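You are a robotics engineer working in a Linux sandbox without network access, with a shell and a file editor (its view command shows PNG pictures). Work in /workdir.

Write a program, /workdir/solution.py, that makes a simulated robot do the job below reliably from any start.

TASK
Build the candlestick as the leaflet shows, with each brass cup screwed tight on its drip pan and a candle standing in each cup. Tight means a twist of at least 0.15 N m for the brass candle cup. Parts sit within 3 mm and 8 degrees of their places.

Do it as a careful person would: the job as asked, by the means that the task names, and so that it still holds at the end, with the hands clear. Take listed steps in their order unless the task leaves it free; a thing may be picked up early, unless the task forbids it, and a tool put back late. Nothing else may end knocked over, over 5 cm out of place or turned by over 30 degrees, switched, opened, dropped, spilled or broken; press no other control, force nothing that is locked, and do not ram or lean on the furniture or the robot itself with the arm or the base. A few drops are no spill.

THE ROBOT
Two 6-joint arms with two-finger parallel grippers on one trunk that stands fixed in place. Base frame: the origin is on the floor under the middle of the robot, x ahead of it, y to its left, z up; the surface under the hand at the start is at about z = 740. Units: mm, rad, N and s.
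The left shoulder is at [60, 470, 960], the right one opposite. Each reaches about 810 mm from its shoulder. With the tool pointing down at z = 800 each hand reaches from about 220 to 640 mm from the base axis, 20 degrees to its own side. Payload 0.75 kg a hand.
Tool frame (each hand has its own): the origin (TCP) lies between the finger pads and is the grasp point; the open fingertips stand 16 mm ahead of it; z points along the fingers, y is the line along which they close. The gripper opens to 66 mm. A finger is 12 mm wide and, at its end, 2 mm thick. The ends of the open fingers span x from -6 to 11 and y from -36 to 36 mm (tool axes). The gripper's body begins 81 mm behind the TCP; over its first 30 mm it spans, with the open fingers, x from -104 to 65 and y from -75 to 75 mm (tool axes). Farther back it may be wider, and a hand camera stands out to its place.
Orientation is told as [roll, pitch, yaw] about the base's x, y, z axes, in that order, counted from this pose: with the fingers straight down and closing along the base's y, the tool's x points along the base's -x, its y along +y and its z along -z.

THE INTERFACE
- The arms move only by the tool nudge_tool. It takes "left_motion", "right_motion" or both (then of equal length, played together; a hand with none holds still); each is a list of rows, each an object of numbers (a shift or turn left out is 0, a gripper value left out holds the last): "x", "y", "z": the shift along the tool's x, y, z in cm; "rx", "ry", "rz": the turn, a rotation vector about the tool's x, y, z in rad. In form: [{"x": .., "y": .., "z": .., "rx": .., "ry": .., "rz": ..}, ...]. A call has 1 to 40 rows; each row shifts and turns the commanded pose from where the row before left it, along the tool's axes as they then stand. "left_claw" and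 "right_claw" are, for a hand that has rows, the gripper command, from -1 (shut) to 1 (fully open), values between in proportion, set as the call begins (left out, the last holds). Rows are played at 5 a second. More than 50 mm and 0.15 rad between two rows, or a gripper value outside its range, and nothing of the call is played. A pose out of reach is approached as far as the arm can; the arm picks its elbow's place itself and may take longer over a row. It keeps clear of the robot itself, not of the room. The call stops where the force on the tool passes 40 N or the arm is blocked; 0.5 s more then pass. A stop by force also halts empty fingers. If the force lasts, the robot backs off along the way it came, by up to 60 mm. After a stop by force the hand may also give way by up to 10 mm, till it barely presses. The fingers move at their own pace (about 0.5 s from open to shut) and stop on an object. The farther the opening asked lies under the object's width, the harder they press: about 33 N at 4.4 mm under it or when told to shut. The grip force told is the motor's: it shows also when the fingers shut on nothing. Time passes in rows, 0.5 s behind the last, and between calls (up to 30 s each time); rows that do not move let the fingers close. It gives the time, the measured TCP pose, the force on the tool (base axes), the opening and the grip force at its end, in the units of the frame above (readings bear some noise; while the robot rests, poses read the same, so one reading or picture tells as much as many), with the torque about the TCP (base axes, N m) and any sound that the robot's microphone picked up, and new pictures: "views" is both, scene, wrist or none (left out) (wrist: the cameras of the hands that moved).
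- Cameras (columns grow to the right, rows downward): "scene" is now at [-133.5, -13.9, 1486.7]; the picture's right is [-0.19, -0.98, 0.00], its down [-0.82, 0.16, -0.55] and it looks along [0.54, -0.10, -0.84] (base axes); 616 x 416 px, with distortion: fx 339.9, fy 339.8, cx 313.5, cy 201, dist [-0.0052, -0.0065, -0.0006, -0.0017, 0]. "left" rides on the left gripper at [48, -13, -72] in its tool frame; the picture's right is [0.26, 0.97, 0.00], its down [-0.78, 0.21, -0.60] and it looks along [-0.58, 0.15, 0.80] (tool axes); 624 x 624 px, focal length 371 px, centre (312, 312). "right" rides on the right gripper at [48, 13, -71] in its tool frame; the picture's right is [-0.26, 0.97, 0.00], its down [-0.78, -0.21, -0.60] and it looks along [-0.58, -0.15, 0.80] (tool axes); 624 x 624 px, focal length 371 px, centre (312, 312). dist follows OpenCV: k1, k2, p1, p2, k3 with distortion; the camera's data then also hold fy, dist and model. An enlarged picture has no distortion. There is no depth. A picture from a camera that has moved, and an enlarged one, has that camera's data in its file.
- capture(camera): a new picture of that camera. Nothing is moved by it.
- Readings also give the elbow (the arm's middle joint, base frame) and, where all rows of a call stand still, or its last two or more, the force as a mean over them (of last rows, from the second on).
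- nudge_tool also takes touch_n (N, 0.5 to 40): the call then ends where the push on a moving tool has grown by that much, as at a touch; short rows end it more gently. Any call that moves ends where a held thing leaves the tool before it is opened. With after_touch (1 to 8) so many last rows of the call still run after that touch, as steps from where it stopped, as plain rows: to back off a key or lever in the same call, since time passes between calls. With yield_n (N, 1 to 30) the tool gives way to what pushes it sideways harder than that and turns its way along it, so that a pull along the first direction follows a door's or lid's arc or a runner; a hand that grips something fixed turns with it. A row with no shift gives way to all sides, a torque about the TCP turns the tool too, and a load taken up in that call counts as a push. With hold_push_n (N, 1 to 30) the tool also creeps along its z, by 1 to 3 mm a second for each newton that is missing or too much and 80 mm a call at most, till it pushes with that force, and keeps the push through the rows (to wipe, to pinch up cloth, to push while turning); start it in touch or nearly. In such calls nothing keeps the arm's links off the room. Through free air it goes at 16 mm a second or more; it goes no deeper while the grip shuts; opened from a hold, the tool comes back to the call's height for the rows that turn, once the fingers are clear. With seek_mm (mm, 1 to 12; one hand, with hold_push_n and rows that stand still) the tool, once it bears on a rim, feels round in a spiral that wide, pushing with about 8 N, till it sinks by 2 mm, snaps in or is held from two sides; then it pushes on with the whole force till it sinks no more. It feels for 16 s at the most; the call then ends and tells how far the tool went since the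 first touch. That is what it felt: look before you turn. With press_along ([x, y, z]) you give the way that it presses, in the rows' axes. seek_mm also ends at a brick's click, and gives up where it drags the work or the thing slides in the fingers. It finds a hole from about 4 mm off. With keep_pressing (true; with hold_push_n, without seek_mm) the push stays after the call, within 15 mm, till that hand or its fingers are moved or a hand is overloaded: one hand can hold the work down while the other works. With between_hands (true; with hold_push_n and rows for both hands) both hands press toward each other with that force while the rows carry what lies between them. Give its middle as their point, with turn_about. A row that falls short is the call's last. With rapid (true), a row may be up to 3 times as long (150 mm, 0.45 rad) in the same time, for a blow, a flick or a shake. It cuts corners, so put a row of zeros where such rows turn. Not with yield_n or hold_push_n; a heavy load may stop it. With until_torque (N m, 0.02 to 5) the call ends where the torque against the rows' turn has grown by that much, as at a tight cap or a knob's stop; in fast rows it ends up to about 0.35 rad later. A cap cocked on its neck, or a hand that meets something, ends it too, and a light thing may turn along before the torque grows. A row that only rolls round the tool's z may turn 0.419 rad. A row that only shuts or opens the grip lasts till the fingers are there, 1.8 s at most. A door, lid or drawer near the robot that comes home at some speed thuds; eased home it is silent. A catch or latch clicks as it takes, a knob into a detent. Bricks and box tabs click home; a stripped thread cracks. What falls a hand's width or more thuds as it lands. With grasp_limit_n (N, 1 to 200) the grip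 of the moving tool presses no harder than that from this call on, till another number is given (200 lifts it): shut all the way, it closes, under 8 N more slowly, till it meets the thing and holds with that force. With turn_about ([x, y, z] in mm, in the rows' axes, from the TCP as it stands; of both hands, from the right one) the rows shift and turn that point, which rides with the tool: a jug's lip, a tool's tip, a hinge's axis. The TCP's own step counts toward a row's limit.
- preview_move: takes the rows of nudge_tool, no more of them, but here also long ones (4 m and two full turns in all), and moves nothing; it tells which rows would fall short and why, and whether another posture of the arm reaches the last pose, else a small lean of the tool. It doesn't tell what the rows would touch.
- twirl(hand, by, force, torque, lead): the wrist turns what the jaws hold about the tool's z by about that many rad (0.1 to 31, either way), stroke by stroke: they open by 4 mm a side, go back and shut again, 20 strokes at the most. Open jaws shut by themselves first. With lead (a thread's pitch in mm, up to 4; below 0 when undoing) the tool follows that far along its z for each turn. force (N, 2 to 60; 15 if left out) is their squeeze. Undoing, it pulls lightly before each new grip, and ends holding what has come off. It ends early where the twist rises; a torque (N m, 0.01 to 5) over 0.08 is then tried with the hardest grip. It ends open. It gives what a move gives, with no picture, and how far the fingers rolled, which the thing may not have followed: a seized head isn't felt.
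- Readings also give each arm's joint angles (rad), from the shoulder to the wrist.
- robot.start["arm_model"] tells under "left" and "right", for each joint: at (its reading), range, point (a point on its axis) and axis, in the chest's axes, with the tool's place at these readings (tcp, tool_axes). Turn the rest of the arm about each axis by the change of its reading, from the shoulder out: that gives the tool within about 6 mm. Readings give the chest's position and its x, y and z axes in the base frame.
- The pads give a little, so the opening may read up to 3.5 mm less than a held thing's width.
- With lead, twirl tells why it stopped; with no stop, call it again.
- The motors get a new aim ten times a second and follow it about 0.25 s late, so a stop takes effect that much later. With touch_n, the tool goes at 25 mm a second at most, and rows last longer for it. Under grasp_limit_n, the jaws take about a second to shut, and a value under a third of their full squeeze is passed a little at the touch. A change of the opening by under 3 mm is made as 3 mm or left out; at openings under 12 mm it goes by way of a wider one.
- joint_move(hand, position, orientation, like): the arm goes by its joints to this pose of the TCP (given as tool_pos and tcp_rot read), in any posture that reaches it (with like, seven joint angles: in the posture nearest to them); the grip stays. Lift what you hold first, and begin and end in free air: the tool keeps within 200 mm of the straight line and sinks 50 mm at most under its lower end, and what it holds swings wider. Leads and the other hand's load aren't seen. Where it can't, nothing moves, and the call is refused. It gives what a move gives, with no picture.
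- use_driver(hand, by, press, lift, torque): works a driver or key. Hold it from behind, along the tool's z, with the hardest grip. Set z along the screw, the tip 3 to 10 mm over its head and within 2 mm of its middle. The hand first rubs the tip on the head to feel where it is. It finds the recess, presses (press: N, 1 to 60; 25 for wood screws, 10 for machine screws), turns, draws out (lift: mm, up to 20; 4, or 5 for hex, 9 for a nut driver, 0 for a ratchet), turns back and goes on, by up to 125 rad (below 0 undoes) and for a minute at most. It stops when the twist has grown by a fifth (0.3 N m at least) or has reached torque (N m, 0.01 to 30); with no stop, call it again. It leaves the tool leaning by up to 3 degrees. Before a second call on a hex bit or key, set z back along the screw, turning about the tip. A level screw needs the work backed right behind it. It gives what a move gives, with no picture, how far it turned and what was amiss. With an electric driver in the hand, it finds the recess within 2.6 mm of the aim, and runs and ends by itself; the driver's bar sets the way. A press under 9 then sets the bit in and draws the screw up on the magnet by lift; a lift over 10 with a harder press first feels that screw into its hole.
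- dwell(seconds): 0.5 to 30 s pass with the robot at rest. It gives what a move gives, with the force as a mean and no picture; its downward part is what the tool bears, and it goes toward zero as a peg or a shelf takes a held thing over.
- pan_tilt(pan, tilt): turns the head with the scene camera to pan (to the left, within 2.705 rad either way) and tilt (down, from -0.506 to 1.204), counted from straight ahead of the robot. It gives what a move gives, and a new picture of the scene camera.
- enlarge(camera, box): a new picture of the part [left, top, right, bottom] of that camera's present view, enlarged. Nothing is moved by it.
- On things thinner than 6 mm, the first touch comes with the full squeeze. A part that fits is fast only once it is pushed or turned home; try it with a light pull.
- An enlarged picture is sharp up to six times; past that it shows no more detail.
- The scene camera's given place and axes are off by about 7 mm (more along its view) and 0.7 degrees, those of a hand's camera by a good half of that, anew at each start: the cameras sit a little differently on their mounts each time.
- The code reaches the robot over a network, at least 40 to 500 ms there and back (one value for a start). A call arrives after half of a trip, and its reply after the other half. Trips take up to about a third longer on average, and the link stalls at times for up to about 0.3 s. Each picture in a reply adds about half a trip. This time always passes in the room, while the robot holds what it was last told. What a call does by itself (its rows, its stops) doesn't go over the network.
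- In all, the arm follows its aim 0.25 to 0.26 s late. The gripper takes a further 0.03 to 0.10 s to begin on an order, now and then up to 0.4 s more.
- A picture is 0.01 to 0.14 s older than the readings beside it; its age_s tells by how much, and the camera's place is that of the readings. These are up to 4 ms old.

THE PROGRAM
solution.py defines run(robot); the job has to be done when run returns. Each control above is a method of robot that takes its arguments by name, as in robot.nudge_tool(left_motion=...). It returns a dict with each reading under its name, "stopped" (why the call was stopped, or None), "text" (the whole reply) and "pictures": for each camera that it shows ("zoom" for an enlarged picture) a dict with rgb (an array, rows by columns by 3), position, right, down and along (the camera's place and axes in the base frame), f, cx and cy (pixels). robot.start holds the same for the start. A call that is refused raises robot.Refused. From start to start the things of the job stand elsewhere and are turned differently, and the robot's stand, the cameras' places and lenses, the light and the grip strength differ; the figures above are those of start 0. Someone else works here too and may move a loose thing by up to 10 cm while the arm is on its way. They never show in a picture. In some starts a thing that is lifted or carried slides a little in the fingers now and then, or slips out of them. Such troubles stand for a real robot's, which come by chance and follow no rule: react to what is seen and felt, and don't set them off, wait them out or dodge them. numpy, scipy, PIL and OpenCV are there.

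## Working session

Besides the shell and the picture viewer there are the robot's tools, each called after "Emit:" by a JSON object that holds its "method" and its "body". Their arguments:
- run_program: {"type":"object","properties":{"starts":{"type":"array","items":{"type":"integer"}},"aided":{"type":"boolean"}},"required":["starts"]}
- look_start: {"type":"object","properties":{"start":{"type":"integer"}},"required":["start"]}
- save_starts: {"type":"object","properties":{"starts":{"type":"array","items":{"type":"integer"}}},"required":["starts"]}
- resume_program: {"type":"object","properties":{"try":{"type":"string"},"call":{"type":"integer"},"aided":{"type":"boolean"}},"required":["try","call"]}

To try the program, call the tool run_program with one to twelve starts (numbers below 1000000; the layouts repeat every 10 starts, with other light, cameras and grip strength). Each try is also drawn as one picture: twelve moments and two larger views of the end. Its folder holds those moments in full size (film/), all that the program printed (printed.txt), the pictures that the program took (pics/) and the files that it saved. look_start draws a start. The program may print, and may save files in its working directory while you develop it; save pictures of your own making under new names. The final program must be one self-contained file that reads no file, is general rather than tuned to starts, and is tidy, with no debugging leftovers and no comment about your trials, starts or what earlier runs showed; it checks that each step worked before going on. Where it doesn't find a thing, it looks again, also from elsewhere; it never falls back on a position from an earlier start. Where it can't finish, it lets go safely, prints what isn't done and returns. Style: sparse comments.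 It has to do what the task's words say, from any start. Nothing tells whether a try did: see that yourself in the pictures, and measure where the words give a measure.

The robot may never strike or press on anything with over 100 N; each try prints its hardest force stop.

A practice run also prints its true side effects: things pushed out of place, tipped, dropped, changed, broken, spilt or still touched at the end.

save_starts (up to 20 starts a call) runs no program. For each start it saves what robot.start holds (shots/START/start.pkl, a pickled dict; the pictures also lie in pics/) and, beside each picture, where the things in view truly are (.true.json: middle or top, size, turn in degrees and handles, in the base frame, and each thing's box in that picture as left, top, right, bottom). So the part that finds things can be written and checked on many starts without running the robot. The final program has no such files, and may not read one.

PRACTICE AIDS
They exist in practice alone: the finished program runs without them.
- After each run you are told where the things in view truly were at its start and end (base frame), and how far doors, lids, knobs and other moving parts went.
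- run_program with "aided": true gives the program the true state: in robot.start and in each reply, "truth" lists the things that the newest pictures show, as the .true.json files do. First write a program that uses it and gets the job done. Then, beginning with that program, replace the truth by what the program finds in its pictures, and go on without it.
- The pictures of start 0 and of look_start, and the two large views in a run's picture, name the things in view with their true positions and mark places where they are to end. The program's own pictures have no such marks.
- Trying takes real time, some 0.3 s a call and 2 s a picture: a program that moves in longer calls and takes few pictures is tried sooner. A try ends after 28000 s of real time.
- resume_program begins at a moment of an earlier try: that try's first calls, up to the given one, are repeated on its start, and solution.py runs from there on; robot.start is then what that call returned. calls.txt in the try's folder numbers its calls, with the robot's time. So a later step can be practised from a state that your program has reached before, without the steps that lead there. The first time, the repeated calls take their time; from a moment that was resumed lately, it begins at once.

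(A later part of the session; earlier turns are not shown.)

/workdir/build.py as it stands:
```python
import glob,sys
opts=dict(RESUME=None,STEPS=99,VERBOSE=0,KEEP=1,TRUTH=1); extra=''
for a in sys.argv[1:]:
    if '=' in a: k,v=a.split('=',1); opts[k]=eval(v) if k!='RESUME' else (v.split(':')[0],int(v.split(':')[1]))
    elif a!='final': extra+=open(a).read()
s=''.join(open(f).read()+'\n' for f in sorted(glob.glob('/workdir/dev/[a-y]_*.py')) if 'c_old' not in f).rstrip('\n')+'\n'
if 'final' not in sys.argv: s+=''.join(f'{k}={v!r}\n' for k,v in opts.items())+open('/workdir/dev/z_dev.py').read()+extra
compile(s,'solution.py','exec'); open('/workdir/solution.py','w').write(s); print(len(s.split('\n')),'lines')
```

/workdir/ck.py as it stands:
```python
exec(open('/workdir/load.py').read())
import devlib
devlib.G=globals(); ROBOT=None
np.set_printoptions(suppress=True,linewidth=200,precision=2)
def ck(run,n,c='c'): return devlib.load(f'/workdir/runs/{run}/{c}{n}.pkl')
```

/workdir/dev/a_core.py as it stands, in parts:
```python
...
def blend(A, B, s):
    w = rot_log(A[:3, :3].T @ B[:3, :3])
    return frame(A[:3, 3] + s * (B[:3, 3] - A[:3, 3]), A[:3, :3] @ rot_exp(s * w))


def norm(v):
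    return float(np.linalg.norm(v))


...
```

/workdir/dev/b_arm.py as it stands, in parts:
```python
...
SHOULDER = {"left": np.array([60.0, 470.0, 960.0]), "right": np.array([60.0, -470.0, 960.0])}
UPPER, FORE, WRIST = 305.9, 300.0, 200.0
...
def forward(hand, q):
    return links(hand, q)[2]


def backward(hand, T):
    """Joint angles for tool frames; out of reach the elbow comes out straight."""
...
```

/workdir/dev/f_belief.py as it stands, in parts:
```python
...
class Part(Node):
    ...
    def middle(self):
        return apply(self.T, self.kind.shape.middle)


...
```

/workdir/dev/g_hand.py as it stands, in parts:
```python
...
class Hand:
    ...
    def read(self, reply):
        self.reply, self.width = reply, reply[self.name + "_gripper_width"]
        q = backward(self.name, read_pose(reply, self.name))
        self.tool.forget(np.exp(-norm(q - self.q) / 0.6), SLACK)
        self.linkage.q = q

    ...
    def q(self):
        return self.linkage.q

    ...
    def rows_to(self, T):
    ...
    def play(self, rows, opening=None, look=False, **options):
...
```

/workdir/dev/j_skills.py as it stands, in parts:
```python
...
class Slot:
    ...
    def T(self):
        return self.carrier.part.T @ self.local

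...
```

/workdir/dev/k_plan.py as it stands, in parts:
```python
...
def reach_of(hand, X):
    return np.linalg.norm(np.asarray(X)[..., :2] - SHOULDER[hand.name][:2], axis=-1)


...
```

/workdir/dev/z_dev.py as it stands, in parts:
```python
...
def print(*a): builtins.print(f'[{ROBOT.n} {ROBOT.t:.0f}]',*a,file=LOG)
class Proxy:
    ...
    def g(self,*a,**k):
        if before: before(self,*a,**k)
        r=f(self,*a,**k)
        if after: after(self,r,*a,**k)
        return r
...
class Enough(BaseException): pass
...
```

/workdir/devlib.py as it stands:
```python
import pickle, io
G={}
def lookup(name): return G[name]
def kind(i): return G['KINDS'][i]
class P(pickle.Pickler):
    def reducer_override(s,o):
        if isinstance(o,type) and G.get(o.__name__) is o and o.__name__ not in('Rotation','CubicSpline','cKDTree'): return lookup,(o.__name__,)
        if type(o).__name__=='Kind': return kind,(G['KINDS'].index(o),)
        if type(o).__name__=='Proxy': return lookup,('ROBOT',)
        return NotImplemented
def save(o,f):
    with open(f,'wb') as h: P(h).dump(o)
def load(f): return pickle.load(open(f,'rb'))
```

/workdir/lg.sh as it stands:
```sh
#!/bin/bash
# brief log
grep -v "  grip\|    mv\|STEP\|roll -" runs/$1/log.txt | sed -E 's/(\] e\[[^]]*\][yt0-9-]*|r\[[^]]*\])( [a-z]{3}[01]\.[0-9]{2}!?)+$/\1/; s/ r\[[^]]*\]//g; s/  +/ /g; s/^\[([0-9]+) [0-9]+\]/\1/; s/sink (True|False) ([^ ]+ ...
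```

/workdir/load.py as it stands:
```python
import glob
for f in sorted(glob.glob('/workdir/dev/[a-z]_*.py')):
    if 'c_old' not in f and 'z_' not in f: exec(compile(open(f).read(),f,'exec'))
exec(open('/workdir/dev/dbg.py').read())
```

View /workdir/m.png

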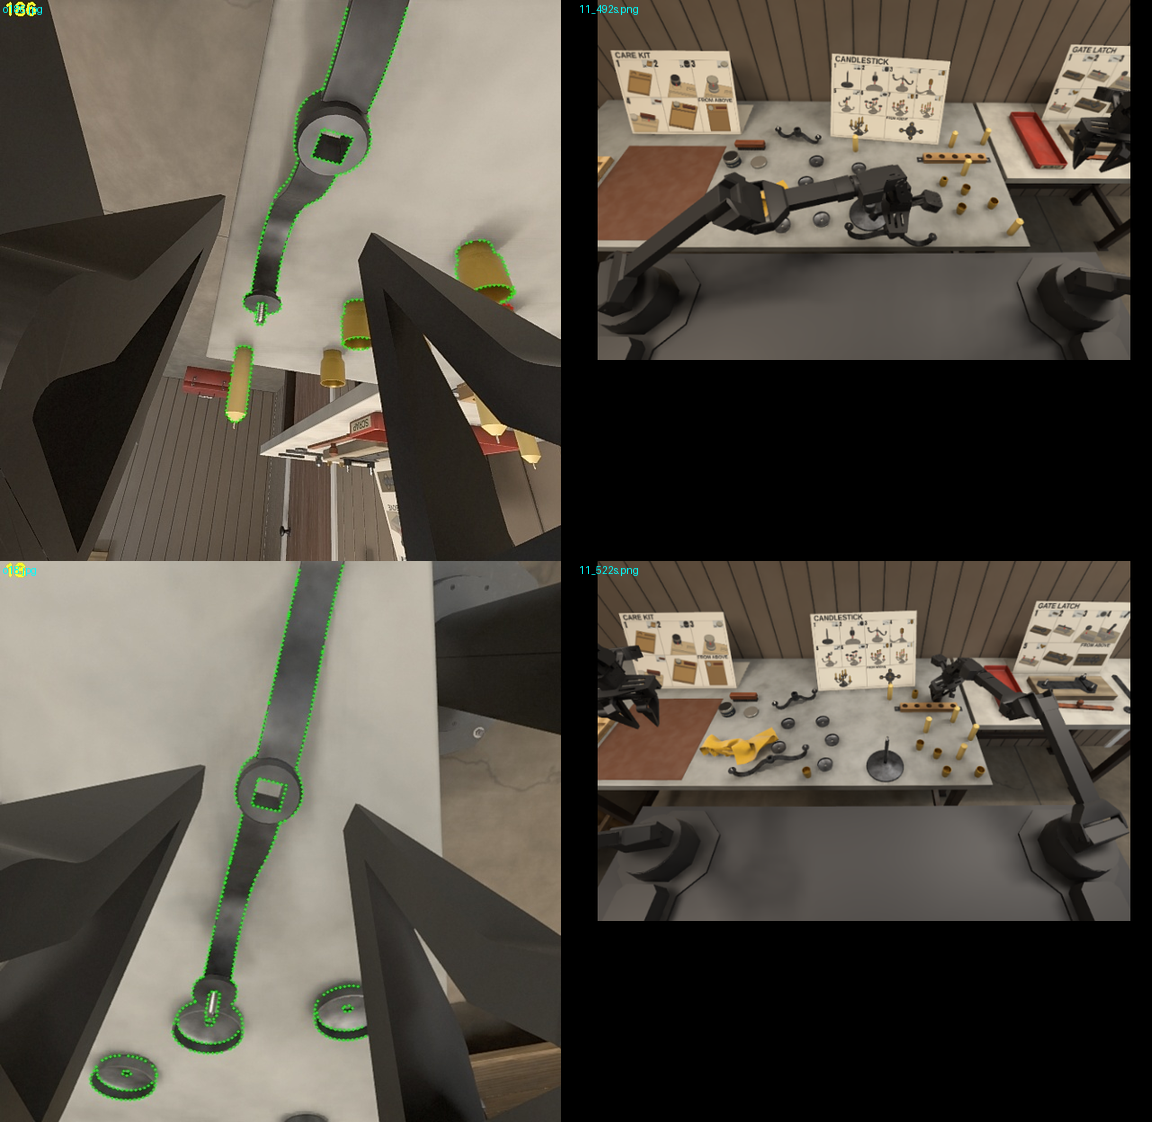

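```bash
cd /workdir; python3 - <<'E'
exec(open('/workdir/ck.py').read())
for run in ('021_start9','021_start3','021_start6','021_start8'):
    R=np.loadtxt(f'runs/{run}/moves.txt'); q0,q,u,g=R[:,15:21],R[:,21:27],R[:,27:33],R[:,33:39]
    reach=UPPER*np.cos(q[:,1])+FORE*np.cos(q[:,1]+q[:,2]); tip=np.linalg.norm(forward('left',q)[:,:2,3]-SHOULDER['left'][:2],axis=1)
    print(run)
    for side in (0,1):
        m=(R[:,10]==side)&(np.abs(g[:,1]-q0[:,1])>0.012)&(R[:,1]!=1)&(R[:,1]!=2)&(R[:,1]!=4)
        print('  light',('up','down')[side],' '.join(f'{a}:{np.percentile(1000*(u-q)[k,1],[10,50,90]).round().astype(int)}' for a in range(300,750,75) for k in [m&(tip>a)&(tip<a+75)] if k.any()))
    m=np.isin(R[:,1],(1,2,4))&(R[:,10]==0)
    print('  heavy up (kind,tip,q1,lead,miss,moved)',' '.join(f'({int(R[i,1])},{tip[i]:.0f},{q[i,1]:.2f},{1000*(u-q)[i,1]:.0f},{1000*(g-q)[i,1]:.0f},{1000*(q-q0)[i,1]:.0f})' for i in np.flatnonzero(m)[:14]))
    m=(R[:,1]==-1)&(R[:,10]==0)&(tip>620)
    print('  empty far up',' '.join(f'({tip[i]:.0f},{q[i,1]:.2f},{1000*(u-q)[i,1]:.0f},{1000*(g-q)[i,1]:.0f},{1000*(q-q0)[i,1]:.0f})' for i in np.flatnonzero(m)[:14]))
E
```

```text
021_start9
  light up 300:[-21 -18 -14] 375:[-32 -23 -14] 450:[-28 -28 -28] 525:[-38 -34 -33] 675:[-43 -43 -43]
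  light down 300:[ 7 19 21] 375:[ 6 11 21] 450:[-2 15 21] 525:[ 9 10 16] 600:[ 3 13 18] 675:[-6 -5 -4]
  heavy up (kind,tip,q1,lead,miss,moved) (1,630,-0.40,-52,-3,-47) (1,570,-0.81,-64,-18,-418) (1,533,-0.97,-50,12,-151) (2,644,-0.25,-72,-36,-5) (2,637,-0.25,-88,-22,2) (2,637,-0.26,-104,-15,-0)
  empty far up (713,-0.36,-43,9,-119)
021_start3
  light up 300:[-24 -23 -21] 375:[-31 -27 -21] 450:[-33 -27 -25] 525:[-38 -38 -38] 675:[-41 -32 -23]
  light down 300:[13 14 16] 375:[ 9 12 14] 450:[13 15 16] 525:[10 11 12] 600:[ 7  8 18] 675:[ 6  9 29]
  heavy up (kind,tip,q1,lead,miss,moved) (2,603,-0.31,-56,-21,-19) (1,691,-0.28,-84,-43,-20) (1,665,-0.44,-39,31,-84) (1,689,-0.18,-83,-55,-10)
  empty far up (724,-0.29,-44,-3,-89) (703,-0.32,-21,21,-110)
021_start6
  light up 300:[-26 -25 -25] 375:[-39 -25 -20] 450:[-42 -34 -28] 525:[-73 -45 -32] 600:[-47 -47 -47]
  light down 300:[ 6 11 14] 375:[-11   8  15] 450:[ 3  8 14] 525:[-31  -5  10] 600:[-4  0  2]
  heavy up (kind,tip,q1,lead,miss,moved) (2,431,-0.91,-35,-3,-61) (2,372,-1.04,-26,3,-129) (1,511,-0.68,-49,-10,-47) (1,553,-0.74,-49,16,-165) (1,556,-0.73,-46,5,-25) (1,556,-0.73,-54,-2,-152) (1,556,-0.74,-49,5,-26) (1,555,-0.74,-49,2,-145) (1,557,-0.74,-51,-3,-26) (1,556,-0.74,-51,-3,-130) (1,557,-0.76,-49,2,-32) (1,512,-0.68,-44,-7,-51) (1,552,-0.74,-45,20,-179) (1,557,-0.73,-48,-1,-24)
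  empty far up 
021_start8
  light up 300:[-46 -29 -19] 375:[-37 -26 -18] 450:[-37 -33 -27] 525:[-41 -35 -30] 600:[-53 -42 -39]
  light down 300:[-12   1  12] 375:[ 1 10 12] 450:[ 4 11 20] 525:[ 2  7 11] 600:[-8  1 10]
  heavy up (kind,tip,q1,lead,miss,moved) (2,590,-0.45,-44,-7,-38)
  empty far up (628,-0.53,-38,7,-27)
```

```bash
cd /workdir; cat > x3.py <<'E'
def main(job):
    h=job.hands[1]; np.set_printoptions(precision=3)
    def show(tag):
        u=backward(h.name,h.command); print(tag,'q',h.q[1:5],'lead',(1000*(u-h.q)[[1,2,4]]).round(),'ball',h.held.middle.round(1),'F',h.reply['right_ft_force'],(h.reply['stopped'] or '')[24:60])
    def cmd(du,tag,n=3):
        u=backward(h.name,h.command)+du; s=h.command; e=forward(h.name,u); rows=[]
        for k in range(1,n+1): rows+=h.rows_to(blend(s,e,k/n))
        h.play(rows+[{'z':0.0}]*3); show(tag)
    show('start')
    for i in range(9):
        cmd(np.array([0,-.025,0,0,0,0]),'shoulder')
        if h.reply['stopped']: break
    cmd(np.array([0,-.05,-.04,0,0,0]),'elbow')
    for i in range(3): cmd(np.array([0,0,-.04,0,0,0]),'elbow')
    for i in range(4): cmd(np.array([0,-.02,0,0,0,0]),'shoulder')
    for i in range(8): cmd(np.array([0,-.01,0,0,.08,0]),'wrist')
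    raise Enough()
E
python3 build.py RESUME=021_start3:186 x3.py
```

```text
2344 lines
```

Emit:
{"method": "resume_program", "body": {"try": "021_start3", "call": 186, "aided": true}}

```text
start 3: the program ran to its end; ended at 497 s after 25 calls; force stops 1, the hardest at 40 N; side effects: light knop is still touched; picture: runs/022_start3/film.png
truly, at the start (base frame, mm): candlestick foot middle [556.0, -15.0, 819.0], turned -78.0 degrees; iron ball middle [733.0, -261.0, 760.0], turned -75.0 degrees; long candle arm middle [374.0, -46.0, 769.0], turned -120.0 degrees; brass spacer middle [706.0, -192.0, 757.0], turned -45.0 degrees; short candle arm middle [671.0, 298.0, 767.0], turned -63.0 degrees; drip pan middle [439.0, 322.0, 745.0], turned 0.0 degrees; beeswax candle middle [515.0, -213.0, 779.0], turned 179.0 degrees; drip pan middle [563.0, 179.0, 745.0], turned -101.0 degrees; beeswax candle middle [395.0, -310.0, 779.0], turned -133.0 degrees; drip pan middle [366.0, 149.0, 745.0], turned 158.0 degrees; beeswax candle middle [696.0, -86.0, 779.0], turned -50.0 degrees; drip pan middle [471.0, 135.0, 745.0], turned -168.0 degrees; beeswax candle middle [480.0, -372.0, 779.0], turned -12.0 degrees; drip pan middle [552.0, 310.0, 745.0], turned -112.0 degrees; beeswax candle middle [567.0, -325.0, 779.0], turned -45.0 degrees; brass candle cup middle [454.0, -264.0, 753.0], turned -176.0 degrees
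truly, at the end (base frame, mm): candlestick foot middle [364.0, -53.0, 819.0], turned -111.0 degrees; iron ball middle [688.0, -330.0, 1035.0], turned -94.0 degrees; long candle arm middle [366.0, 324.0, 769.0], turned 112.0 degrees; brass spacer middle [706.0, -192.0, 757.0], turned -45.0 degrees; short candle arm middle [671.0, 298.0, 767.0], turned -63.0 degrees; drip pan middle [439.0, 322.0, 745.0], turned 0.0 degrees; beeswax candle middle [515.0, -213.0, 779.0], turned 179.0 degrees; drip pan middle [563.0, 179.0, 745.0], turned -101.0 degrees; beeswax candle middle [395.0, -310.0, 779.0], turned -133.0 degrees; drip pan middle [366.0, 149.0, 745.0], turned 158.0 degrees; beeswax candle middle [696.0, -86.0, 779.0], turned -50.0 degrees; drip pan middle [471.0, 135.0, 745.0], turned -168.0 degrees; beeswax candle middle [480.0, -372.0, 779.0], turned -12.0 degrees; drip pan middle [552.0, 310.0, 745.0], turned -112.0 degrees; beeswax candle middle [567.0, -325.0, 779.0], turned -45.0 degrees; brass candle cup middle [327.0, -358.0, 757.0], turned -159.0 degrees
calls 211 cpu 1 undone 19
```

```bash
cd /workdir; grep -v TEXT runs/$(ls runs | tail -1)/log.txt | cut -c1-190
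```

```text
[186 445] start q [-0.294  0.743 -0.621  0.532] lead [0. 0. 0.] ball [ 719.  -267.2  763.1] F [3.3, 2.4, -0.6] hand): the force on the tool passed 
[187 447] shoulder q [-0.295  0.746 -0.623  0.528] lead [-24.  -3.   4.] ball [ 718.9 -266.7  763. ] F [1.8, 1.1, -5.7] 
[188 449] shoulder q [-0.299  0.749 -0.625  0.528] lead [-45.  -6.   5.] ball [ 718.9 -266.3  765.1] F [12.8, 5.8, -9.6] 
[189 451] shoulder q [-0.325  0.747 -0.617  0.529] lead [-44.  -4.   3.] ball [ 723.6 -264.7  783. ] F [5.3, 2.6, -9.3] 
[190 453] shoulder q [-0.35   0.748 -0.624  0.529] lead [-44.  -5.   3.] ball [ 727.4 -263.3  800.2] F [9.7, 4.5, -9.2] 
[191 455] shoulder q [-0.379  0.754 -0.62   0.524] lead [-40. -10.   9.] ball [ 730.5 -260.7  818.5] F [12.2, 6.6, -8.5] 
[192 457] shoulder q [-0.402  0.753 -0.625  0.53 ] lead [-42.  -9.   3.] ball [ 733.4 -260.7  835.3] F [14.8, 6.6, -7.6] 
[193 459] shoulder q [-0.427  0.754 -0.626  0.53 ] lead [-43. -10.   3.] ball [ 735.6 -259.2  851.8] F [7.6, 4.1, -8.4] 
[194 462] shoulder q [-0.45   0.754 -0.628  0.525] lead [-44. -11.   8.] ball [ 738.4 -258.2  868.6] F [7.1, 2.5, -8.2] 
[195 464] shoulder q [-0.477  0.756 -0.622  0.527] lead [-42. -13.   5.] ball [ 739.6 -257.6  886.5] F [6.3, 2.3, -8.3] 
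[196 466] elbow q [-0.533  0.734 -0.62   0.521] lead [-36. -31.  12.] ball [ 747.3 -255.6  937.1] F [2.8, 0.1, -7.4] 
[197 468] elbow q [-0.534  0.7   -0.621  0.52 ] lead [-36. -36.  12.] ball [ 752.9 -253.1  953.3] F [1.2, 1.1, -7.0] 
[198 470] elbow q [-0.536  0.647 -0.631  0.526] lead [-33. -23.   7.] ball [ 759.8 -249.9  979.4] F [-2.0, -1.8, -7.0] 
[199 472] elbow q [-0.539  0.62  -0.632  0.523] lead [-31. -36.   9.] ball [ 763.2 -248.   994.7] F [0.2, 0.1, -7.4] 
[200 474] shoulder q [-0.55   0.61  -0.623  0.522] lead [-40. -26.  10.] ball [ 763.8 -247.2 1007. ] F [1.8, 0.0, -8.0] 
[201 476] shoulder q [-0.571  0.608 -0.623  0.522] lead [-38. -25.  11.] ball [ 762.9 -247.5 1023.6] F [11.4, 6.4, -4.8] 
[202 478] shoulder q [-0.596  0.608 -0.63   0.526] lead [-33. -25.   7.] ball [ 761.  -248.7 1041.4] F [10.1, 5.0, -5.1] 
[203 480] shoulder q [-0.616  0.614 -0.626  0.522] lead [-33. -30.  10.] ball [ 759.1 -248.8 1053.9] F [7.0, 3.3, -7.3] 
[204 482] wrist q [-0.63   0.615 -0.624  0.598] lead [-30. -31.  14.] ball [ 753.2 -259.6 1051.7] F [10.0, 3.2, -5.0] 
[205 484] wrist q [-0.64   0.615 -0.625  0.674] lead [-29. -31.  19.] ball [ 746.5 -269.5 1048.2] F [13.4, 7.7, -4.5] 
[206 486] wrist q [-0.651  0.618 -0.62   0.757] lead [-28. -35.  16.] ball [ 737.9 -280.5 1042.7] F [8.8, 3.6, -5.6] 
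[207 488] wrist q [-0.66   0.609 -0.619  0.835] lead [-29. -26.  18.] ball [ 729.8 -289.6 1042.4] F [16.7, 7.7, -2.1] 
[208 490] wrist q [-0.668  0.609 -0.617  0.919] lead [-31. -26.  14.] ball [ 719.7 -300.1 1037.8] F [6.0, 2.2, -5.3] 
[209 492] wrist q [-0.679  0.613 -0.614  0.994] lead [-30. -29.  18.] ball [ 708.9 -309.7 1034.6] F [2.9, 1.6, -7.2] 
[210 495] wrist q [-0.688  0.612 -0.617  1.074] lead [-31. -29.  18.] ball [ 697.5 -319.9 1032.8] F [6.5, 2.3, -6.4] 
[211 497] wrist q [-0.704  0.612 -0.616  1.15 ] lead [-25. -28.  23.] ball [ 685.6 -329.1 1035.8] F [14.5, 6.0, -2.6] 
```

```bash
cd /workdir; cat > x3.py <<'E'
def main(job):
    h=job.hands[HI]; np.set_printoptions(precision=3)
    def show(tag):
        u=backward(h.name,h.command); print(round(ROBOT.t,1),tag,'q',h.q[1:5],'lead',(1000*(u-h.q)[[1,2,4]]).round(),'z',h.held.middle[2].round(1),'F',h.reply[h.name+'_ft_force'],(h.reply['stopped'] or '')[24:60])
    def cmd(du,tag,n=1,rest=0):
        u=backward(h.name,h.command)+du; s=h.command; e=forward(h.name,u); rows=[]
        for k in range(1,n+1): rows+=h.rows_to(blend(s,e,k/n))
        h.play(rows+[{'z':0.0}]*rest); show(tag)
    show('start')
    for i in range(3):
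        cmd(np.array([0,-.12,0,0,0,0]),'shoulder',2)
        for k in range(4): h.play([{'z':0.0}]); show('wait')
    raise Enough()
E
python3 build.py RESUME=021_start3:186 HI=1 x3.py
```

```text
2341 lines
```

Emit:
{"method": "resume_program", "body": {"try": "021_start3", "call": 186}}

```text
start 3: the program ran to its end; ended at 463 s after 15 calls; force stops 2, the hardest at 40 N; side effects: light knop is still touched; picture: runs/023_start3/film.png
truly, at the start (base frame, mm): candlestick foot middle [556.0, -15.0, 819.0], turned -78.0 degrees; iron ball middle [733.0, -261.0, 760.0], turned -75.0 degrees; long candle arm middle [374.0, -46.0, 769.0], turned -120.0 degrees; brass spacer middle [706.0, -192.0, 757.0], turned -45.0 degrees; short candle arm middle [671.0, 298.0, 767.0], turned -63.0 degrees; drip pan middle [439.0, 322.0, 745.0], turned 0.0 degrees; beeswax candle middle [515.0, -213.0, 779.0], turned 179.0 degrees; drip pan middle [563.0, 179.0, 745.0], turned -101.0 degrees; beeswax candle middle [395.0, -310.0, 779.0], turned -133.0 degrees; drip pan middle [366.0, 149.0, 745.0], turned 158.0 degrees; beeswax candle middle [696.0, -86.0, 779.0], turned -50.0 degrees; drip pan middle [471.0, 135.0, 745.0], turned -168.0 degrees; beeswax candle middle [480.0, -372.0, 779.0], turned -12.0 degrees; drip pan middle [552.0, 310.0, 745.0], turned -112.0 degrees; beeswax candle middle [567.0, -325.0, 779.0], turned -45.0 degrees; brass candle cup middle [454.0, -264.0, 753.0], turned -176.0 degrees
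truly, at the end (base frame, mm): candlestick foot middle [364.0, -53.0, 819.0], turned -111.0 degrees; iron ball middle [715.0, -267.0, 760.0], turned -76.0 degrees; long candle arm middle [366.0, 324.0, 769.0], turned 112.0 degrees; brass spacer middle [706.0, -192.0, 757.0], turned -45.0 degrees; short candle arm middle [671.0, 298.0, 767.0], turned -63.0 degrees; drip pan middle [439.0, 322.0, 745.0], turned 0.0 degrees; beeswax candle middle [515.0, -213.0, 779.0], turned 179.0 degrees; drip pan middle [563.0, 179.0, 745.0], turned -101.0 degrees; beeswax candle middle [395.0, -310.0, 779.0], turned -133.0 degrees; drip pan middle [366.0, 149.0, 745.0], turned 158.0 degrees; beeswax candle middle [696.0, -86.0, 779.0], turned -50.0 degrees; drip pan middle [471.0, 135.0, 745.0], turned -168.0 degrees; beeswax candle middle [480.0, -372.0, 779.0], turned -12.0 degrees; drip pan middle [552.0, 310.0, 745.0], turned -112.0 degrees; beeswax candle middle [567.0, -325.0, 779.0], turned -45.0 degrees; brass candle cup middle [327.0, -358.0, 757.0], turned -159.0 degrees
calls 201 cpu 0 undone 19
```

```bash
cd /workdir; grep -v TEXT runs/$(ls runs | tail -1)/log.txt | cut -c1-190; python3 -c "
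import pickle,numpy as np
s=pickle.load(open('shots/3/start.pkl','rb')); print([(j['range'],j['at']) for j in s['arm_model']['right']['joints']] if 'joints' in s['arm_model']['right'] else s['arm_model']['right'].keys())"
```

```text
[186 445] 444.9 start q [-0.294  0.743 -0.621  0.532] lead [0. 0. 0.] z 763.1 F [3.3, 2.4, -0.6] hand): the force on the tool passed 
[187 447] 446.6 shoulder q [-0.296  0.755 -0.627  0.527] lead [0. 0. 0.] z 760.5 F [-6.2, -2.5, -1.6] hand): the force on the tool passed 
[188 448] 447.6 wait q [-0.296  0.755 -0.627  0.526] lead [-0.  0.  0.] z 760.4 F [-5.9, -1.9, -0.1] 
[189 449] 448.6 wait q [-0.295  0.755 -0.627  0.527] lead [-0.  0. -0.] z 760.4 F [-6.2, -2.2, 0.0] 
[190 450] 449.7 wait q [-0.295  0.755 -0.627  0.527] lead [-0.  0. -0.] z 760.4 F [-5.4, -2.6, 0.5] 
[191 451] 450.7 wait q [-0.295  0.755 -0.627  0.527] lead [-0.  0. -0.] z 760.4 F [-4.1, -2.8, -0.5] 
[192 452] 452.0 shoulder q [-0.305  0.765 -0.617  0.521] lead [-111.  -10.    6.] z 763.1 F [21.1, 9.9, -21.5] 
[193 454] 453.5 wait q [-0.303  0.759 -0.612  0.531] lead [-113.   -4.   -5.] z 762.5 F [-5.4, -2.9, -1.1] 
[194 455] 454.6 wait q [-0.304  0.761 -0.612  0.53 ] lead [-112.   -6.   -4.] z 762.4 F [-5.7, -1.5, -1.2] 
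[195 456] 455.6 wait q [-0.303  0.762 -0.613  0.53 ] lead [-112.   -7.   -3.] z 762.2 F [-4.9, -2.9, -1.5] 
[196 457] 456.8 wait q [-0.304  0.762 -0.612  0.528] lead [-112.   -7.   -1.] z 762.1 F [-3.5, -2.9, -0.6] 
[197 458] 458.5 shoulder q [-0.306  0.768 -0.61   0.535] lead [0. 0. 0.] z 760.6 F [-5.0, -1.5, -0.8] hand): the arm was blocked; the comm
[198 460] 459.5 wait q [-0.305  0.768 -0.61   0.534] lead [-0.  0.  0.] z 760.5 F [-4.6, -2.7, -0.4] 
[199 461] 460.6 wait q [-0.305  0.768 -0.61   0.534] lead [-0.  0.  0.] z 760.5 F [-5.1, -2.8, 0.2] 
[200 462] 461.6 wait q [-0.305  0.768 -0.61   0.534] lead [-0.  0.  0.] z 760.5 F [-4.4, -1.8, 1.1] 
[201 463] 462.7 wait q [-0.305  0.768 -0.61   0.534] lead [-0.  0.  0.] z 760.5 F [-4.7, -3.1, 0.3] 
dict_keys(['at', 'range', 'point', 'axis', 'slides', 'tcp', 'tool_axes'])
```

```bash
cd /workdir; grep TEXT runs/023_start3/log.txt | cut -c1-400 | sed -n '1p;6,12p'; cat runs/023_start3/printed.txt | head; python3 -c "
import pickle,numpy as np
s=pickle.load(open('shots/3/start.pkl','rb')); m=s['arm_model']['right']; print(m['range'],m['slides'])"
```

```text
[187 447]   TEXT nudge_tool stops so far: 2, the hardest at 40 N | stopped in row 2 (right hand): the force on the tool passed its limit at 40 N (the readings are from after the stop); the commanded pose is now the measured one
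[192 452]   TEXT nudge_tool stops so far: 2, the hardest at 40 N
[193 454]   TEXT nudge_tool stops so far: 2, the hardest at 40 N
[194 455]   TEXT nudge_tool stops so far: 2, the hardest at 40 N
[195 456]   TEXT nudge_tool stops so far: 2, the hardest at 40 N
[196 457]   TEXT nudge_tool stops so far: 2, the hardest at 40 N
[197 458]   TEXT nudge_tool stops so far: 3, the hardest at 40 N | stopped in row 2 (right hand): the arm was blocked; the commanded pose is now the measured one
[198 460]   TEXT nudge_tool stops so far: 3, the hardest at 40 N
calls 201 cpu 0 undone 19
[[-3.05433, 3.05433], [-1.81514, 1.22173], [0.0, 0.0], [0.03491, 3.10669], [-3.05433, 3.05433], [-1.8326, 2.19911], [-3.05433, 3.05433]] [False, False, False, False, False, False, False]
```

```bash
cd /workdir; cat > x3.py <<'E'
def main(job):
    h=job.hands[HI]; np.set_printoptions(precision=3); out=[]
    def cmd(u,n,rest=0):
        u0=backward(h.name,h.command); rows=[]
        for k in range(1,n+1): rows+=h.rows_to(forward(h.name,u0+(u-u0)*k/n))
        h.play(rows+[{'z':0.0}]*rest)
    U=lambda:backward(h.name,h.command); e1=np.eye(6)[1]
    cmd(U()-.04*e1,2)
    for i in range(6): cmd(U()-.025*e1,3,3)
    q=h.q.copy(); q[1:5]=(-0.85,1.5,0,0.6); cmd(q-.04*e1,70,2)
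    for bend in (1.5,1.2,1.0,0.8,0.6,0.35):
        for tilt in (0,0.6,1.0):
            q=h.q.copy(); q[2]=bend; q[3]=0
            for q[1] in np.arange(0,-1.2,-.01):
                q[4]=np.pi/2-tilt-q[1]-q[2]
                if forward(h.name,q)[2,3]>860 and q[1]<-0.2: break
            if q[4]<0.25: continue
            mid=h.q.copy(); mid[1:5]=(-0.85,1.5,0,0.8); cmd(mid-.04*e1,36,2)
            cmd(q-.05*e1,14); cmd(q,3,1); cmd(U()-.03*e1,1,1); q0=h.q.copy(); l0=(U()-h.q)[1]
            cmd(U()-.10*e1,4); out.append((q0,h.q.copy()))
            print(bend,tilt,'q',q0[[1,2,4]],'tip',round(reach_of(h,h.T[:3,3])),'lead0',round(1000*l0),'moved',round(1000*(h.q-q0)[1]),'F',h.reply[h.name+'_ft_force'],(h.reply['stopped'] or '')[24:60])
            if h.reply['stopped'] is None: cmd(h.q-.03*e1,2,1)
            q=h.q.copy(); q[2]+=.25; q[4]-=0.1*(q[4]>.4); q[1]-=.12; cmd(q,16,2)
    pickle.dump(out,open('speed.pkl','wb'))
    raise Enough()
E
python3 build.py RESUME=021_start3:186 HI=1 x3.py
```

```text
2353 lines
```

Emit:
{"method": "resume_program", "body": {"try": "021_start3", "call": 186}}

```text
start 3: the program ran to its end; ended at 785 s after 104 calls; force stops 7, the hardest at 40 N; side effects: light knop is still touched; picture: runs/024_start3/film.png
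truly, at the start (base frame, mm): candlestick foot middle [556.0, -15.0, 819.0], turned -78.0 degrees; iron ball middle [733.0, -261.0, 760.0], turned -75.0 degrees; long candle arm middle [374.0, -46.0, 769.0], turned -120.0 degrees; brass spacer middle [706.0, -192.0, 757.0], turned -45.0 degrees; short candle arm middle [671.0, 298.0, 767.0], turned -63.0 degrees; drip pan middle [439.0, 322.0, 745.0], turned 0.0 degrees; beeswax candle middle [515.0, -213.0, 779.0], turned 179.0 degrees; drip pan middle [563.0, 179.0, 745.0], turned -101.0 degrees; beeswax candle middle [395.0, -310.0, 779.0], turned -133.0 degrees; drip pan middle [366.0, 149.0, 745.0], turned 158.0 degrees; beeswax candle middle [696.0, -86.0, 779.0], turned -50.0 degrees; drip pan middle [471.0, 135.0, 745.0], turned -168.0 degrees; beeswax candle middle [480.0, -372.0, 779.0], turned -12.0 degrees; drip pan middle [552.0, 310.0, 745.0], turned -112.0 degrees; beeswax candle middle [567.0, -325.0, 779.0], turned -45.0 degrees; brass candle cup middle [454.0, -264.0, 753.0], turned -176.0 degrees
truly, at the end (base frame, mm): candlestick foot middle [364.0, -53.0, 819.0], turned -111.0 degrees; iron ball middle [773.0, -240.0, 799.0], turned -66.0 degrees; long candle arm middle [366.0, 324.0, 769.0], turned 112.0 degrees; brass spacer middle [706.0, -192.0, 757.0], turned -45.0 degrees; short candle arm middle [671.0, 298.0, 767.0], turned -63.0 degrees; drip pan middle [439.0, 322.0, 745.0], turned 0.0 degrees; beeswax candle middle [515.0, -213.0, 779.0], turned 179.0 degrees; drip pan middle [563.0, 179.0, 745.0], turned -101.0 degrees; beeswax candle middle [395.0, -310.0, 779.0], turned -133.0 degrees; drip pan middle [366.0, 149.0, 745.0], turned 158.0 degrees; beeswax candle middle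 [696.0, -86.0, 779.0], turned -50.0 degrees; drip pan middle [471.0, 135.0, 745.0], turned -168.0 degrees; beeswax candle middle [480.0, -372.0, 779.0], turned -12.0 degrees; drip pan middle [552.0, 310.0, 745.0], turned -112.0 degrees; beeswax candle middle [530.0, -358.0, 750.0], turned -48.0 degrees; brass candle cup middle [327.0, -358.0, 757.0], turned -159.0 degrees
calls 290 cpu 1 undone 19
```

```bash
cd /workdir; grep -v "TEXT.*N$" runs/$(ls runs | tail -1)/log.txt | cut -c1-190
```

```text
[200 492] 1.5 0 q [-0.975  1.504  1.028] tip 440 lead0 -25 moved -94 F [3.9, 0.3, -7.0] 
[207 514] 1.5 0.6 q [-0.896  1.509  0.353] tip 556 lead0 -24 moved -87 F [5.4, 2.2, -5.6] 
[214 537] 1.2 0 q [-0.81   1.206  1.161] tip 497 lead0 -20 moved -88 F [9.8, 3.3, -3.6] 
[221 560] 1.2 0.6 q [-0.736  1.213  0.488] tip 613 lead0 -24 moved -85 F [6.6, 3.1, -5.7] 
[228 582] 1.0 0 q [-0.696  1.009  1.246] tip 530 lead0 -24 moved -89 F [7.9, 2.9, -6.0] 
[235 605] 1.0 0.6 q [-0.624  1.005  0.587] tip 647 lead0 -26 moved -83 F [3.6, 2.2, -7.8] 
[242 627] 0.8 0 q [-0.586  0.803  1.34 ] tip 558 lead0 -24 moved -83 F [12.7, 4.4, -3.9] 
[249 650] 0.8 0.6 q [-0.52   0.798  0.691] tip 674 lead0 -30 moved -83 F [13.7, 5.1, -4.2] 
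[256 673] 0.6 0 q [-0.477  0.593  1.446] tip 578 lead0 -33 moved -83 F [3.8, 0.2, -6.9] 
[263 696] 0.6 0.6 q [-0.411  0.597  0.783] tip 697 lead0 -29 moved -77 F [8.5, 3.1, -6.9] 
[270 719]   TEXT nudge_tool stops so far: 2, the hardest at 40 N | stopped in row 4 (right hand): the force on the tool passed its limit at 40 N (the readings are from after the stop); the c
[270 719] 0.6 1.0 q [-0.307  0.584  0.299] tip 748 lead0 -43 moved 0 F [3.9, 1.6, -1.7] hand): the force on the tool passed 
[271 723]   TEXT nudge_tool stops so far: 3, the hardest at 40 N | stopped in row 16 (right hand): the force on the tool passed its limit at 40 N (the readings are from after the stop); the 
[276 739] 0.35 0 q [-0.352  0.331  1.577] tip 597 lead0 -28 moved -95 F [21.7, 6.6, -0.5] 
[283 762]   TEXT nudge_tool stops so far: 4, the hardest at 40 N | stopped in row 4 (right hand): the force on the tool passed its limit at 40 N (the readings are from after the stop); the c
[283 762] 0.35 0.6 q [-0.305  0.356  0.909] tip 707 lead0 -15 moved 3 F [10.8, 2.2, -1.0] hand): the force on the tool passed 
[284 766]   TEXT nudge_tool stops so far: 5, the hardest at 40 N | stopped in row 13 (right hand): the force on the tool passed its limit at 40 N (the readings are from after the stop); the 
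[289 782]   TEXT nudge_tool stops so far: 6, the hardest at 40 N | stopped in row 4 (right hand): the force on the tool passed its limit at 40 N (the readings are from after the stop); the c
[289 782] 0.35 1.0 q [-0.212  0.348  0.436] tip 765 lead0 -28 moved 0 F [7.7, 3.3, -2.9] hand): the force on the tool passed 
[290 785]   TEXT nudge_tool stops so far: 7, the hardest at 40 N | stopped in row 12 (right hand): the force on the tool passed its limit at 40 N (the readings are from after the stop); the 
```

```bash
cd /workdir; cat > x3.py <<'E'
def main(job):
    h=job.hands[HI]; np.set_printoptions(precision=3)
    def cmd(u,n,rest=0):
        u0=backward(h.name,h.command); rows=[]
        for k in range(1,n+1): rows+=h.rows_to(forward(h.name,u0+(u-u0)*k/n))
        h.play(rows+[{'z':0.0}]*rest)
    U=lambda:backward(h.name,h.command); e1=np.eye(6)[1]
    cmd(U()-.04*e1,2)
    for i in range(6): cmd(U()-.025*e1,3,3)
    q=h.q.copy(); q[1:5]=(-0.65,1.0,0,0.6); cmd(q-.04*e1,60,2)
    for how,(a,b,c) in (('harsh',(-.52,.8,.69)),('harsh',(-.411,.597,.783)),('gentle',(-.35,.6,.6)),('gentle',(-.305,.356,.909)),('gentle',(-.307,.584,.299)),('gentle',(-.212,.348,.436))):
        q=h.q.copy(); q[2:5]=(b,0,c); cmd(q-.02*e1,10); q[1]=a; cmd(q,6,1); q0=h.q.copy(); tr=[]
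        for i in range(1 if how=='harsh' else 9):
            cmd(U()-(.12 if how=='harsh' else .014)*e1,2,how=='gentle'); tr.append(f"{1000*(h.q-q0)[1]:.0f}({1000*(U()-h.q)[1]:.0f},{h.reply['right_ft_force'][2]:.0f})")
        print(how,'q',q0[[1,2,4]],'tip',round(reach_of(h,h.T[:3,3])),'z',h.T[2,3].round(),' '.join(tr),(h.reply['stopped'] or '')[24:60])
    raise Enough()
E
python3 build.py RESUME=021_start3:186 HI=1 x3.py
```

```text
2344 lines
```

Emit:
{"method": "resume_program", "body": {"try": "021_start3", "call": 186}}

```text
start 3: the program ran to its end; ended at 560 s after 59 calls; force stops 6, the hardest at 40 N; side effects: light knop is still touched; picture: runs/025_start3/film.png
truly, at the start (base frame, mm): candlestick foot middle [556.0, -15.0, 819.0], turned -78.0 degrees; iron ball middle [733.0, -261.0, 760.0], turned -75.0 degrees; long candle arm middle [374.0, -46.0, 769.0], turned -120.0 degrees; brass spacer middle [706.0, -192.0, 757.0], turned -45.0 degrees; short candle arm middle [671.0, 298.0, 767.0], turned -63.0 degrees; drip pan middle [439.0, 322.0, 745.0], turned 0.0 degrees; beeswax candle middle [515.0, -213.0, 779.0], turned 179.0 degrees; drip pan middle [563.0, 179.0, 745.0], turned -101.0 degrees; beeswax candle middle [395.0, -310.0, 779.0], turned -133.0 degrees; drip pan middle [366.0, 149.0, 745.0], turned 158.0 degrees; beeswax candle middle [696.0, -86.0, 779.0], turned -50.0 degrees; drip pan middle [471.0, 135.0, 745.0], turned -168.0 degrees; beeswax candle middle [480.0, -372.0, 779.0], turned -12.0 degrees; drip pan middle [552.0, 310.0, 745.0], turned -112.0 degrees; beeswax candle middle [567.0, -325.0, 779.0], turned -45.0 degrees; brass candle cup middle [454.0, -264.0, 753.0], turned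 -176.0 degrees
truly, at the end (base frame, mm): candlestick foot middle [364.0, -53.0, 819.0], turned -111.0 degrees; iron ball middle [780.0, -183.0, 890.0], turned -78.0 degrees; long candle arm middle [366.0, 324.0, 769.0], turned 112.0 degrees; brass spacer middle [706.0, -192.0, 757.0], turned -45.0 degrees; short candle arm middle [671.0, 298.0, 767.0], turned -63.0 degrees; drip pan middle [439.0, 322.0, 745.0], turned 0.0 degrees; beeswax candle middle [515.0, -213.0, 779.0], turned 179.0 degrees; drip pan middle [563.0, 179.0, 745.0], turned -101.0 degrees; beeswax candle middle [395.0, -310.0, 779.0], turned -133.0 degrees; drip pan middle [366.0, 149.0, 745.0], turned 158.0 degrees; beeswax candle middle [696.0, -86.0, 779.0], turned -50.0 degrees; drip pan middle [471.0, 135.0, 745.0], turned -168.0 degrees; beeswax candle middle [480.0, -372.0, 779.0], turned -12.0 degrees; drip pan middle [552.0, 310.0, 745.0], turned -112.0 degrees; beeswax candle middle [567.0, -325.0, 779.0], turned -45.0 degrees; brass candle cup middle [327.0, -358.0, 757.0], turned -159.0 degrees
calls 245 cpu 1 undone 19
```

```bash
cd /workdir; grep -v "TEXT.*N$" runs/$(ls runs | tail -1)/log.txt | cut -c1-230
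```

```text
[198 480] harsh q [-0.534  0.828  0.676] tip 669 z 912.0 -65(-40,-8) 
[201 486]   TEXT nudge_tool stops so far: 2, the hardest at 40 N | stopped in row 2 (right hand): the force on the tool passed its limit at 40 N (the readings are from after the stop); the commanded pose is now the measured one
[201 486] harsh q [-0.422  0.622  0.771] tip 686 z 862.0 -3(0,-2) hand): the force on the tool passed 
[212 505]   TEXT nudge_tool stops so far: 3, the hardest at 40 N | stopped in row 3 (right hand): the force on the tool passed its limit at 40 N (the readings are from after the stop); the commanded pose is now the measured one
[212 505] gentle q [-0.356  0.605  0.6  ] tip 711 z 850.0 -1(-7,-3) -1(-21,-4) -0(-36,-7) -2(-49,-9) -5(-59,-9) -7(-71,-11) -7(-85,-13) -8(-98,-15) -8(0,-2) hand): the force on the tool passed 
[222 521]   TEXT nudge_tool stops so far: 4, the hardest at 40 N | stopped in row 3 (right hand): the force on the tool passed its limit at 40 N (the readings are from after the stop); the commanded pose is now the measured one
[223 523] gentle q [-0.324  0.384  0.892] tip 706 z 886.0 4(1,-1) 1(-10,-5) 2(-25,-7) -0(-37,-4) -6(-45,-4) -10(-55,-10) -11(-68,-7) -11(0,-3) -9(-16,-3) 
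[233 540]   TEXT nudge_tool stops so far: 5, the hardest at 40 N | stopped in row 3 (right hand): the force on the tool passed its limit at 40 N (the readings are from after the stop); the commanded pose is now the measured one
[234 541] gentle q [-0.313  0.585  0.302] tip 746 z 867.0 1(-9,-2) 1(-23,-4) -0(-36,-6) -1(-49,-8) -4(-61,-9) -5(-74,-12) -5(-87,-15) -6(0,-3) -7(-12,-4) 
[243 557]   TEXT nudge_tool stops so far: 6, the hardest at 40 N | stopped in row 3 (right hand): the force on the tool passed its limit at 40 N (the readings are from after the stop); the commanded pose is now the measured one
[245 560] gentle q [-0.215  0.333  0.446] tip 767 z 894.0 -0(-11,-3) 0(-26,-3) 2(-41,-5) -1(-53,-8) -2(-65,-10) -5(-76,-10) -5(0,-1) -4(-14,-3) -3(-29,-5) 
```

```bash
cd /workdir; ./lg.sh 021_start6 190 | awk '$1>=160 && $1<=292' | grep -v "^[0-9]* look r bal" | cut -c1-150 | head -34; echo ...; ./lg.sh 021_start6 190 | awk '$1>=160 && $1<=292' | grep "look r bal" | sed -n '1,4p;9,14p'
```

```text
161 FIT ball [313.3 25.8 762. ]
169 sink True -0.5,-0.4,9.4 .. -0.8,-0.8,-2.0 0.4,0.1,-2.2 Fz -0.6
176 sink False 0.3,0.1,26.8 .. -0.2,0.4,9.4 -0.2,0.9,9.3 Fz 12.0
176 height 117.7 lateral [0.6 0.7]
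187 sink True 0.3,-0.3,7.8 .. -0.2,-0.8,-4.6 0.2,-0.2,-4.1 Fz -5.0
194 sink False 0.1,-0.2,24.9 .. 0.1,0.6,9.9 -0.4,1.2,9.4 Fz 1.4
194 height 117.8 lateral [0.8 1. ]
206 sink True -0.9,-0.1,11.4 .. -1.0,0.8,-5.2 0.1,0.1,-5.7 Fz -1.3
213 sink False 0.0,0.1,23.3 .. -0.4,0.7,9.2 -0.3,1.1,9.1 Fz 9.4
213 height 117.5 lateral [0.7 0.8]
223 sink True -0.9,-1.2,5.5 .. 0.6,-0.2,-0.8 0.6,0.3,-1.2 Fz 0.4
230 sink False 0.5,0.3,27.8 .. -0.2,0.5,9.8 -0.3,0.6,9.4 Fz 0.0
230 height 117.8 lateral [0.3 0.5]
231 Trying again: the ball would not go on.
231 RECOVER right ball
232 DOWN [389.3 -76.4 739.8] rest 0
239 sink False -0.8,0.8,9.5 .. -0.1,1.2,1.4 -0.3,1.3,1.3 Fz 7.8
241 PICK right ball rest 0 [389.1 -75.2 760. ] open 58 tilt 10 q [ 0.9 -0.6 1.2 -0.2 0.9 1.2]
246 sink True 0.3,-2.4,8.9 .. -1.1,-1.2,-1.2 0.4,0.8,-1.1 Fz 2.7
248 FIT ball [313.1 25.9 761.9]
258 sink True 1.0,-0.1,8.9 .. -0.2,-0.5,-4.1 -0.1,-0.4,-4.4 Fz -4.0
265 sink False -0.2,-0.3,24.6 .. -0.1,0.8,9.2 -0.2,0.8,9.2 Fz 9.3
265 height 117.6 lateral [0.6 0.5]
273 sink True 0.3,0.6,11.1 .. -1.0,-0.5,0.7 0.2,0.3,-1.7 Fz -2.3
283 sink True 0.1,0.3,27.3 .. -0.3,-0.3,1.2 -0.3,-0.5,-0.9 Fz -1.1
283 height 107.5 lateral [-0.6 0. ]
290 sink True -0.6,-0.4,73.5 .. 0.3,-0.6,0.9 0.2,-0.9,-0.4 Fz 0.3
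290 height 33.6 lateral [-0.7 -0.6]
...
162 look r bal0.74/67 d[ 0.2 -1.1 -0.5] e[-1.5 6.3 -1.1]y29t1 foo0.89/57 d[-0.7 -0.4 -0.3] e[-1. 5.7 -0.3]y-0
164 look r bal0.71/59 d[ 0. -0.1 0. ] e[-1.7 6.2 -0.2]y29 foo1.00/62 d[ 0. -0.6 -0.3] e[-1. 5.5 -0.3]y-0
178 look r bal0.75/70 d[ 0.1 -0.2 -0. ] e[-1.6 5.8 -0.6]y29t1 foo0.90/56 d[-0.2 0.3 -0.2] e[-1. 5.9 -0.3]y-0
180 look r bal0.72/61 d[ 0. -0.1 0. ] e[-0.9 5.7 -0.8]y30 foo1.00/59 d[ 0. -0.2 -0.2] e[-1. 5.8 -0.4]y-0
233 look r bal0.76/76 d[-0.1 0. 0. ] e[-0.4 6.9 -0.8]y29t2
241 look r bal0.69/81 d[ 0. -0.2 0. ] e[ 0.1 6.8 -0. ]y27
242 look r bal0.74/89 d[ 0.1 -0.1 -0. ] e[ 0.2 6.8 -0. ]y26
249 look r bal0.74/67 d[ 0.1 -0.7 -0.4] e[-1.6 6.1 -0.9]y26 foo0.92/59 d[-0.4 -0.1 -0.2] e[-1.1 6.1 -0.4]y0
251 look r bal0.72/63 d[-0. -0.1 -0. ] e[-1.2 6. -0.8]y26t1 foo0.98/57 d[ 0.2 -0.1 -0.1] e[-1.1 6. -0.4]y0
267 look r bal0.96/85 d[-0.1 -0.8 0.1] e[-1.2 6.6 -0.4]y1t2 foo0.92/57 d[-0.3 -0. -0.2] e[-1.1 6. -0.4]y0
```

```bash
cd /workdir; ./lg.sh 021_start6 190 | awk '$1>=530 && $1<=615' | cut -c1-175
```

```text
530 SCREW [378.5 124.2 818.8]
532 look l cup0.96/98 d[ 0.2 -0.8 0.5] lon0.80!/16 d[ 0.2 -0. 0.1] e[-0.9 6.2 0.5]y0
534 look l cup0.99/104 d[ 0. -0.2 0.2] lon0.92/24 d[ 0. 0.2 -0.1] e[-0.8 6.4 0.6]y0
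541 sink True -1.8,0.3,10.3 .. -1.0,-0.1,-1.0 -1.0,-0.1,-1.2 Fz 1.5
546 sink True -1.0,-0.1,7.2 .. 0.2,-1.0,1.0 -0.4,0.3,-1.3 Fz 5.0
547 roll 5.4 -> 2.7 M 0.03 
547 look l cup0.98/100 d[-0. 0. 0.4]
547 height 2.9 lateral [-0.1 -0.1]
549 look l cup0.98/131 d[-0.3 -0.4 -0.3]
553 sink True 1.8,-3.1,6.9 .. 0.6,-0.2,2.3 -0.6,-0.3,-0.3 Fz 3.7
555 roll 5.4 -> 2.68 M 0.04 
557 look l cup0.99/136 d[-0.8 -0.2 -0.5]
557 sink True -0.6,1.0,-3.1 Fz 0.8
559 roll 5.4 -> 2.68 M 0.04 
561 look l cup0.99/136 d[-0.4 -0. -1. ]
561 sink True -0.6,0.5,-2.8 Fz 1.6
563 roll 5.39 -> 2.68 M 0.08 
565 look l cup0.98/135 d[-0.1 0.4 -0.7]
565 sink True 0.3,0.2,-2.7 Fz 0.8
567 roll 5.39 -> 1.41 M -0.32 stopped in r
568 roll 0.09 -> 1.46 M 0.17 
569 roll 0.09 -> 1.56 M 0.01 
570 roll 0.09 -> 1.66 M -0.09 
571 roll 0.09 -> 1.74 M 0.03 
572 roll 0.09 -> 1.82 M 0.11 
573 TEXT nudge_tool stopped in row 3 (left hand): the held thing left the tool; the commanded pose is now the measured one
573 roll 0.09 -> 1.92 M -0.0 stopped in r
575 look l cup0.04!/4 d[0. 0.1 0.1]
579 sink True 10.3,12.3,-3.6 .. 1.7,0.8,-3.4 0.0,-0.0,-3.3 Fz -1.0
582 Trying again: the cup came off its stud.
582 RECOVER left None
582 INSPECT cup [376.3 125.4 818.8]
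582 PEER [376.4 125.4 836. ] (0.0,)
583 look l cup0.23!/25 d[-0. -0. 0.]
583 PEER [376.4 125.4 836. ] (0.9,)
584 look l cup0.07!/8 d[ 0. -0. -0.]
584 PEER [376.4 125.4 836. ] (-0.9,)
585 look l cup0.15!/16 d[ 0. -0. 0.]
585 Trying again: the cup is not on the candlestick.
585 RECOVER left None
592 adopt: unknown ['foot']
592 PEER [376.4 125.4 836. ] (0,)
593 look l sho0.22! lon0.09! pan0.17! pan0.00! pan0.14! spa0.00! can1.00
593 adopt: unknown []
593 PICK left cup rest 0 [431.5 203.1 757.2] open 43.5 tilt 0 q [-0.6 -0.7 1.4 -0. 0.8 1.2]
594 look l cup0.61/82 d[0.1 0. 0. ] e[-3.5 7.1 0.2]
597 sink True -0.7,0.4,9.2 -1.1,1.6,2.7 -0.3,-0.0,-0.6 Fz 2.6
599 SCREW [423.2 84.6 818.9]
600 look l cup0.82/83 d[ 0.1 -0.5 0.7] e[-1.3 6.9 1.1]t1 lon0.23!/3 d[-0.7 0.5 -0.2] e[-1.6 5.9 0.7]y-8
602 look l cup0.87/86 d[ 0. -0.1 0.2] e[-1.6 5.9 1.2]t2 lon0.00!/0 d[-0. 0. -0.] e[-5.6 12.9 0.7]y2t1
606 sink False 14.4,10.5,14.1 .. -6.1,-4.4,9.1 -6.1,-4.2,8.1 Fz 14.3
609 sink False -6.0,-4.2,16.4 .. -4.7,-4.0,13.7 -3.9,-3.6,13.3 Fz 17.0
610 roll 5.43 -> 2.68 M 0.18 
610 look l cup0.91/94 d[-0.9 -0.3 2.9] e[-1. 6.7 0.6]t2
610 height 18.0 lateral [-22.1 3.4]
613 look l cup0.88/92 d[0.5 1. 1.8] e[-1.5 6.8 1.5]t9 lon0.18!/3 d[ 0. -0. -0.] e[-5.9 13.7 -0.3]y9t1
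613 Trying again: the candlestick is not where it was.
613 RECOVER left cup
615 DOWN [431.5 203. 740. ] rest 0
```

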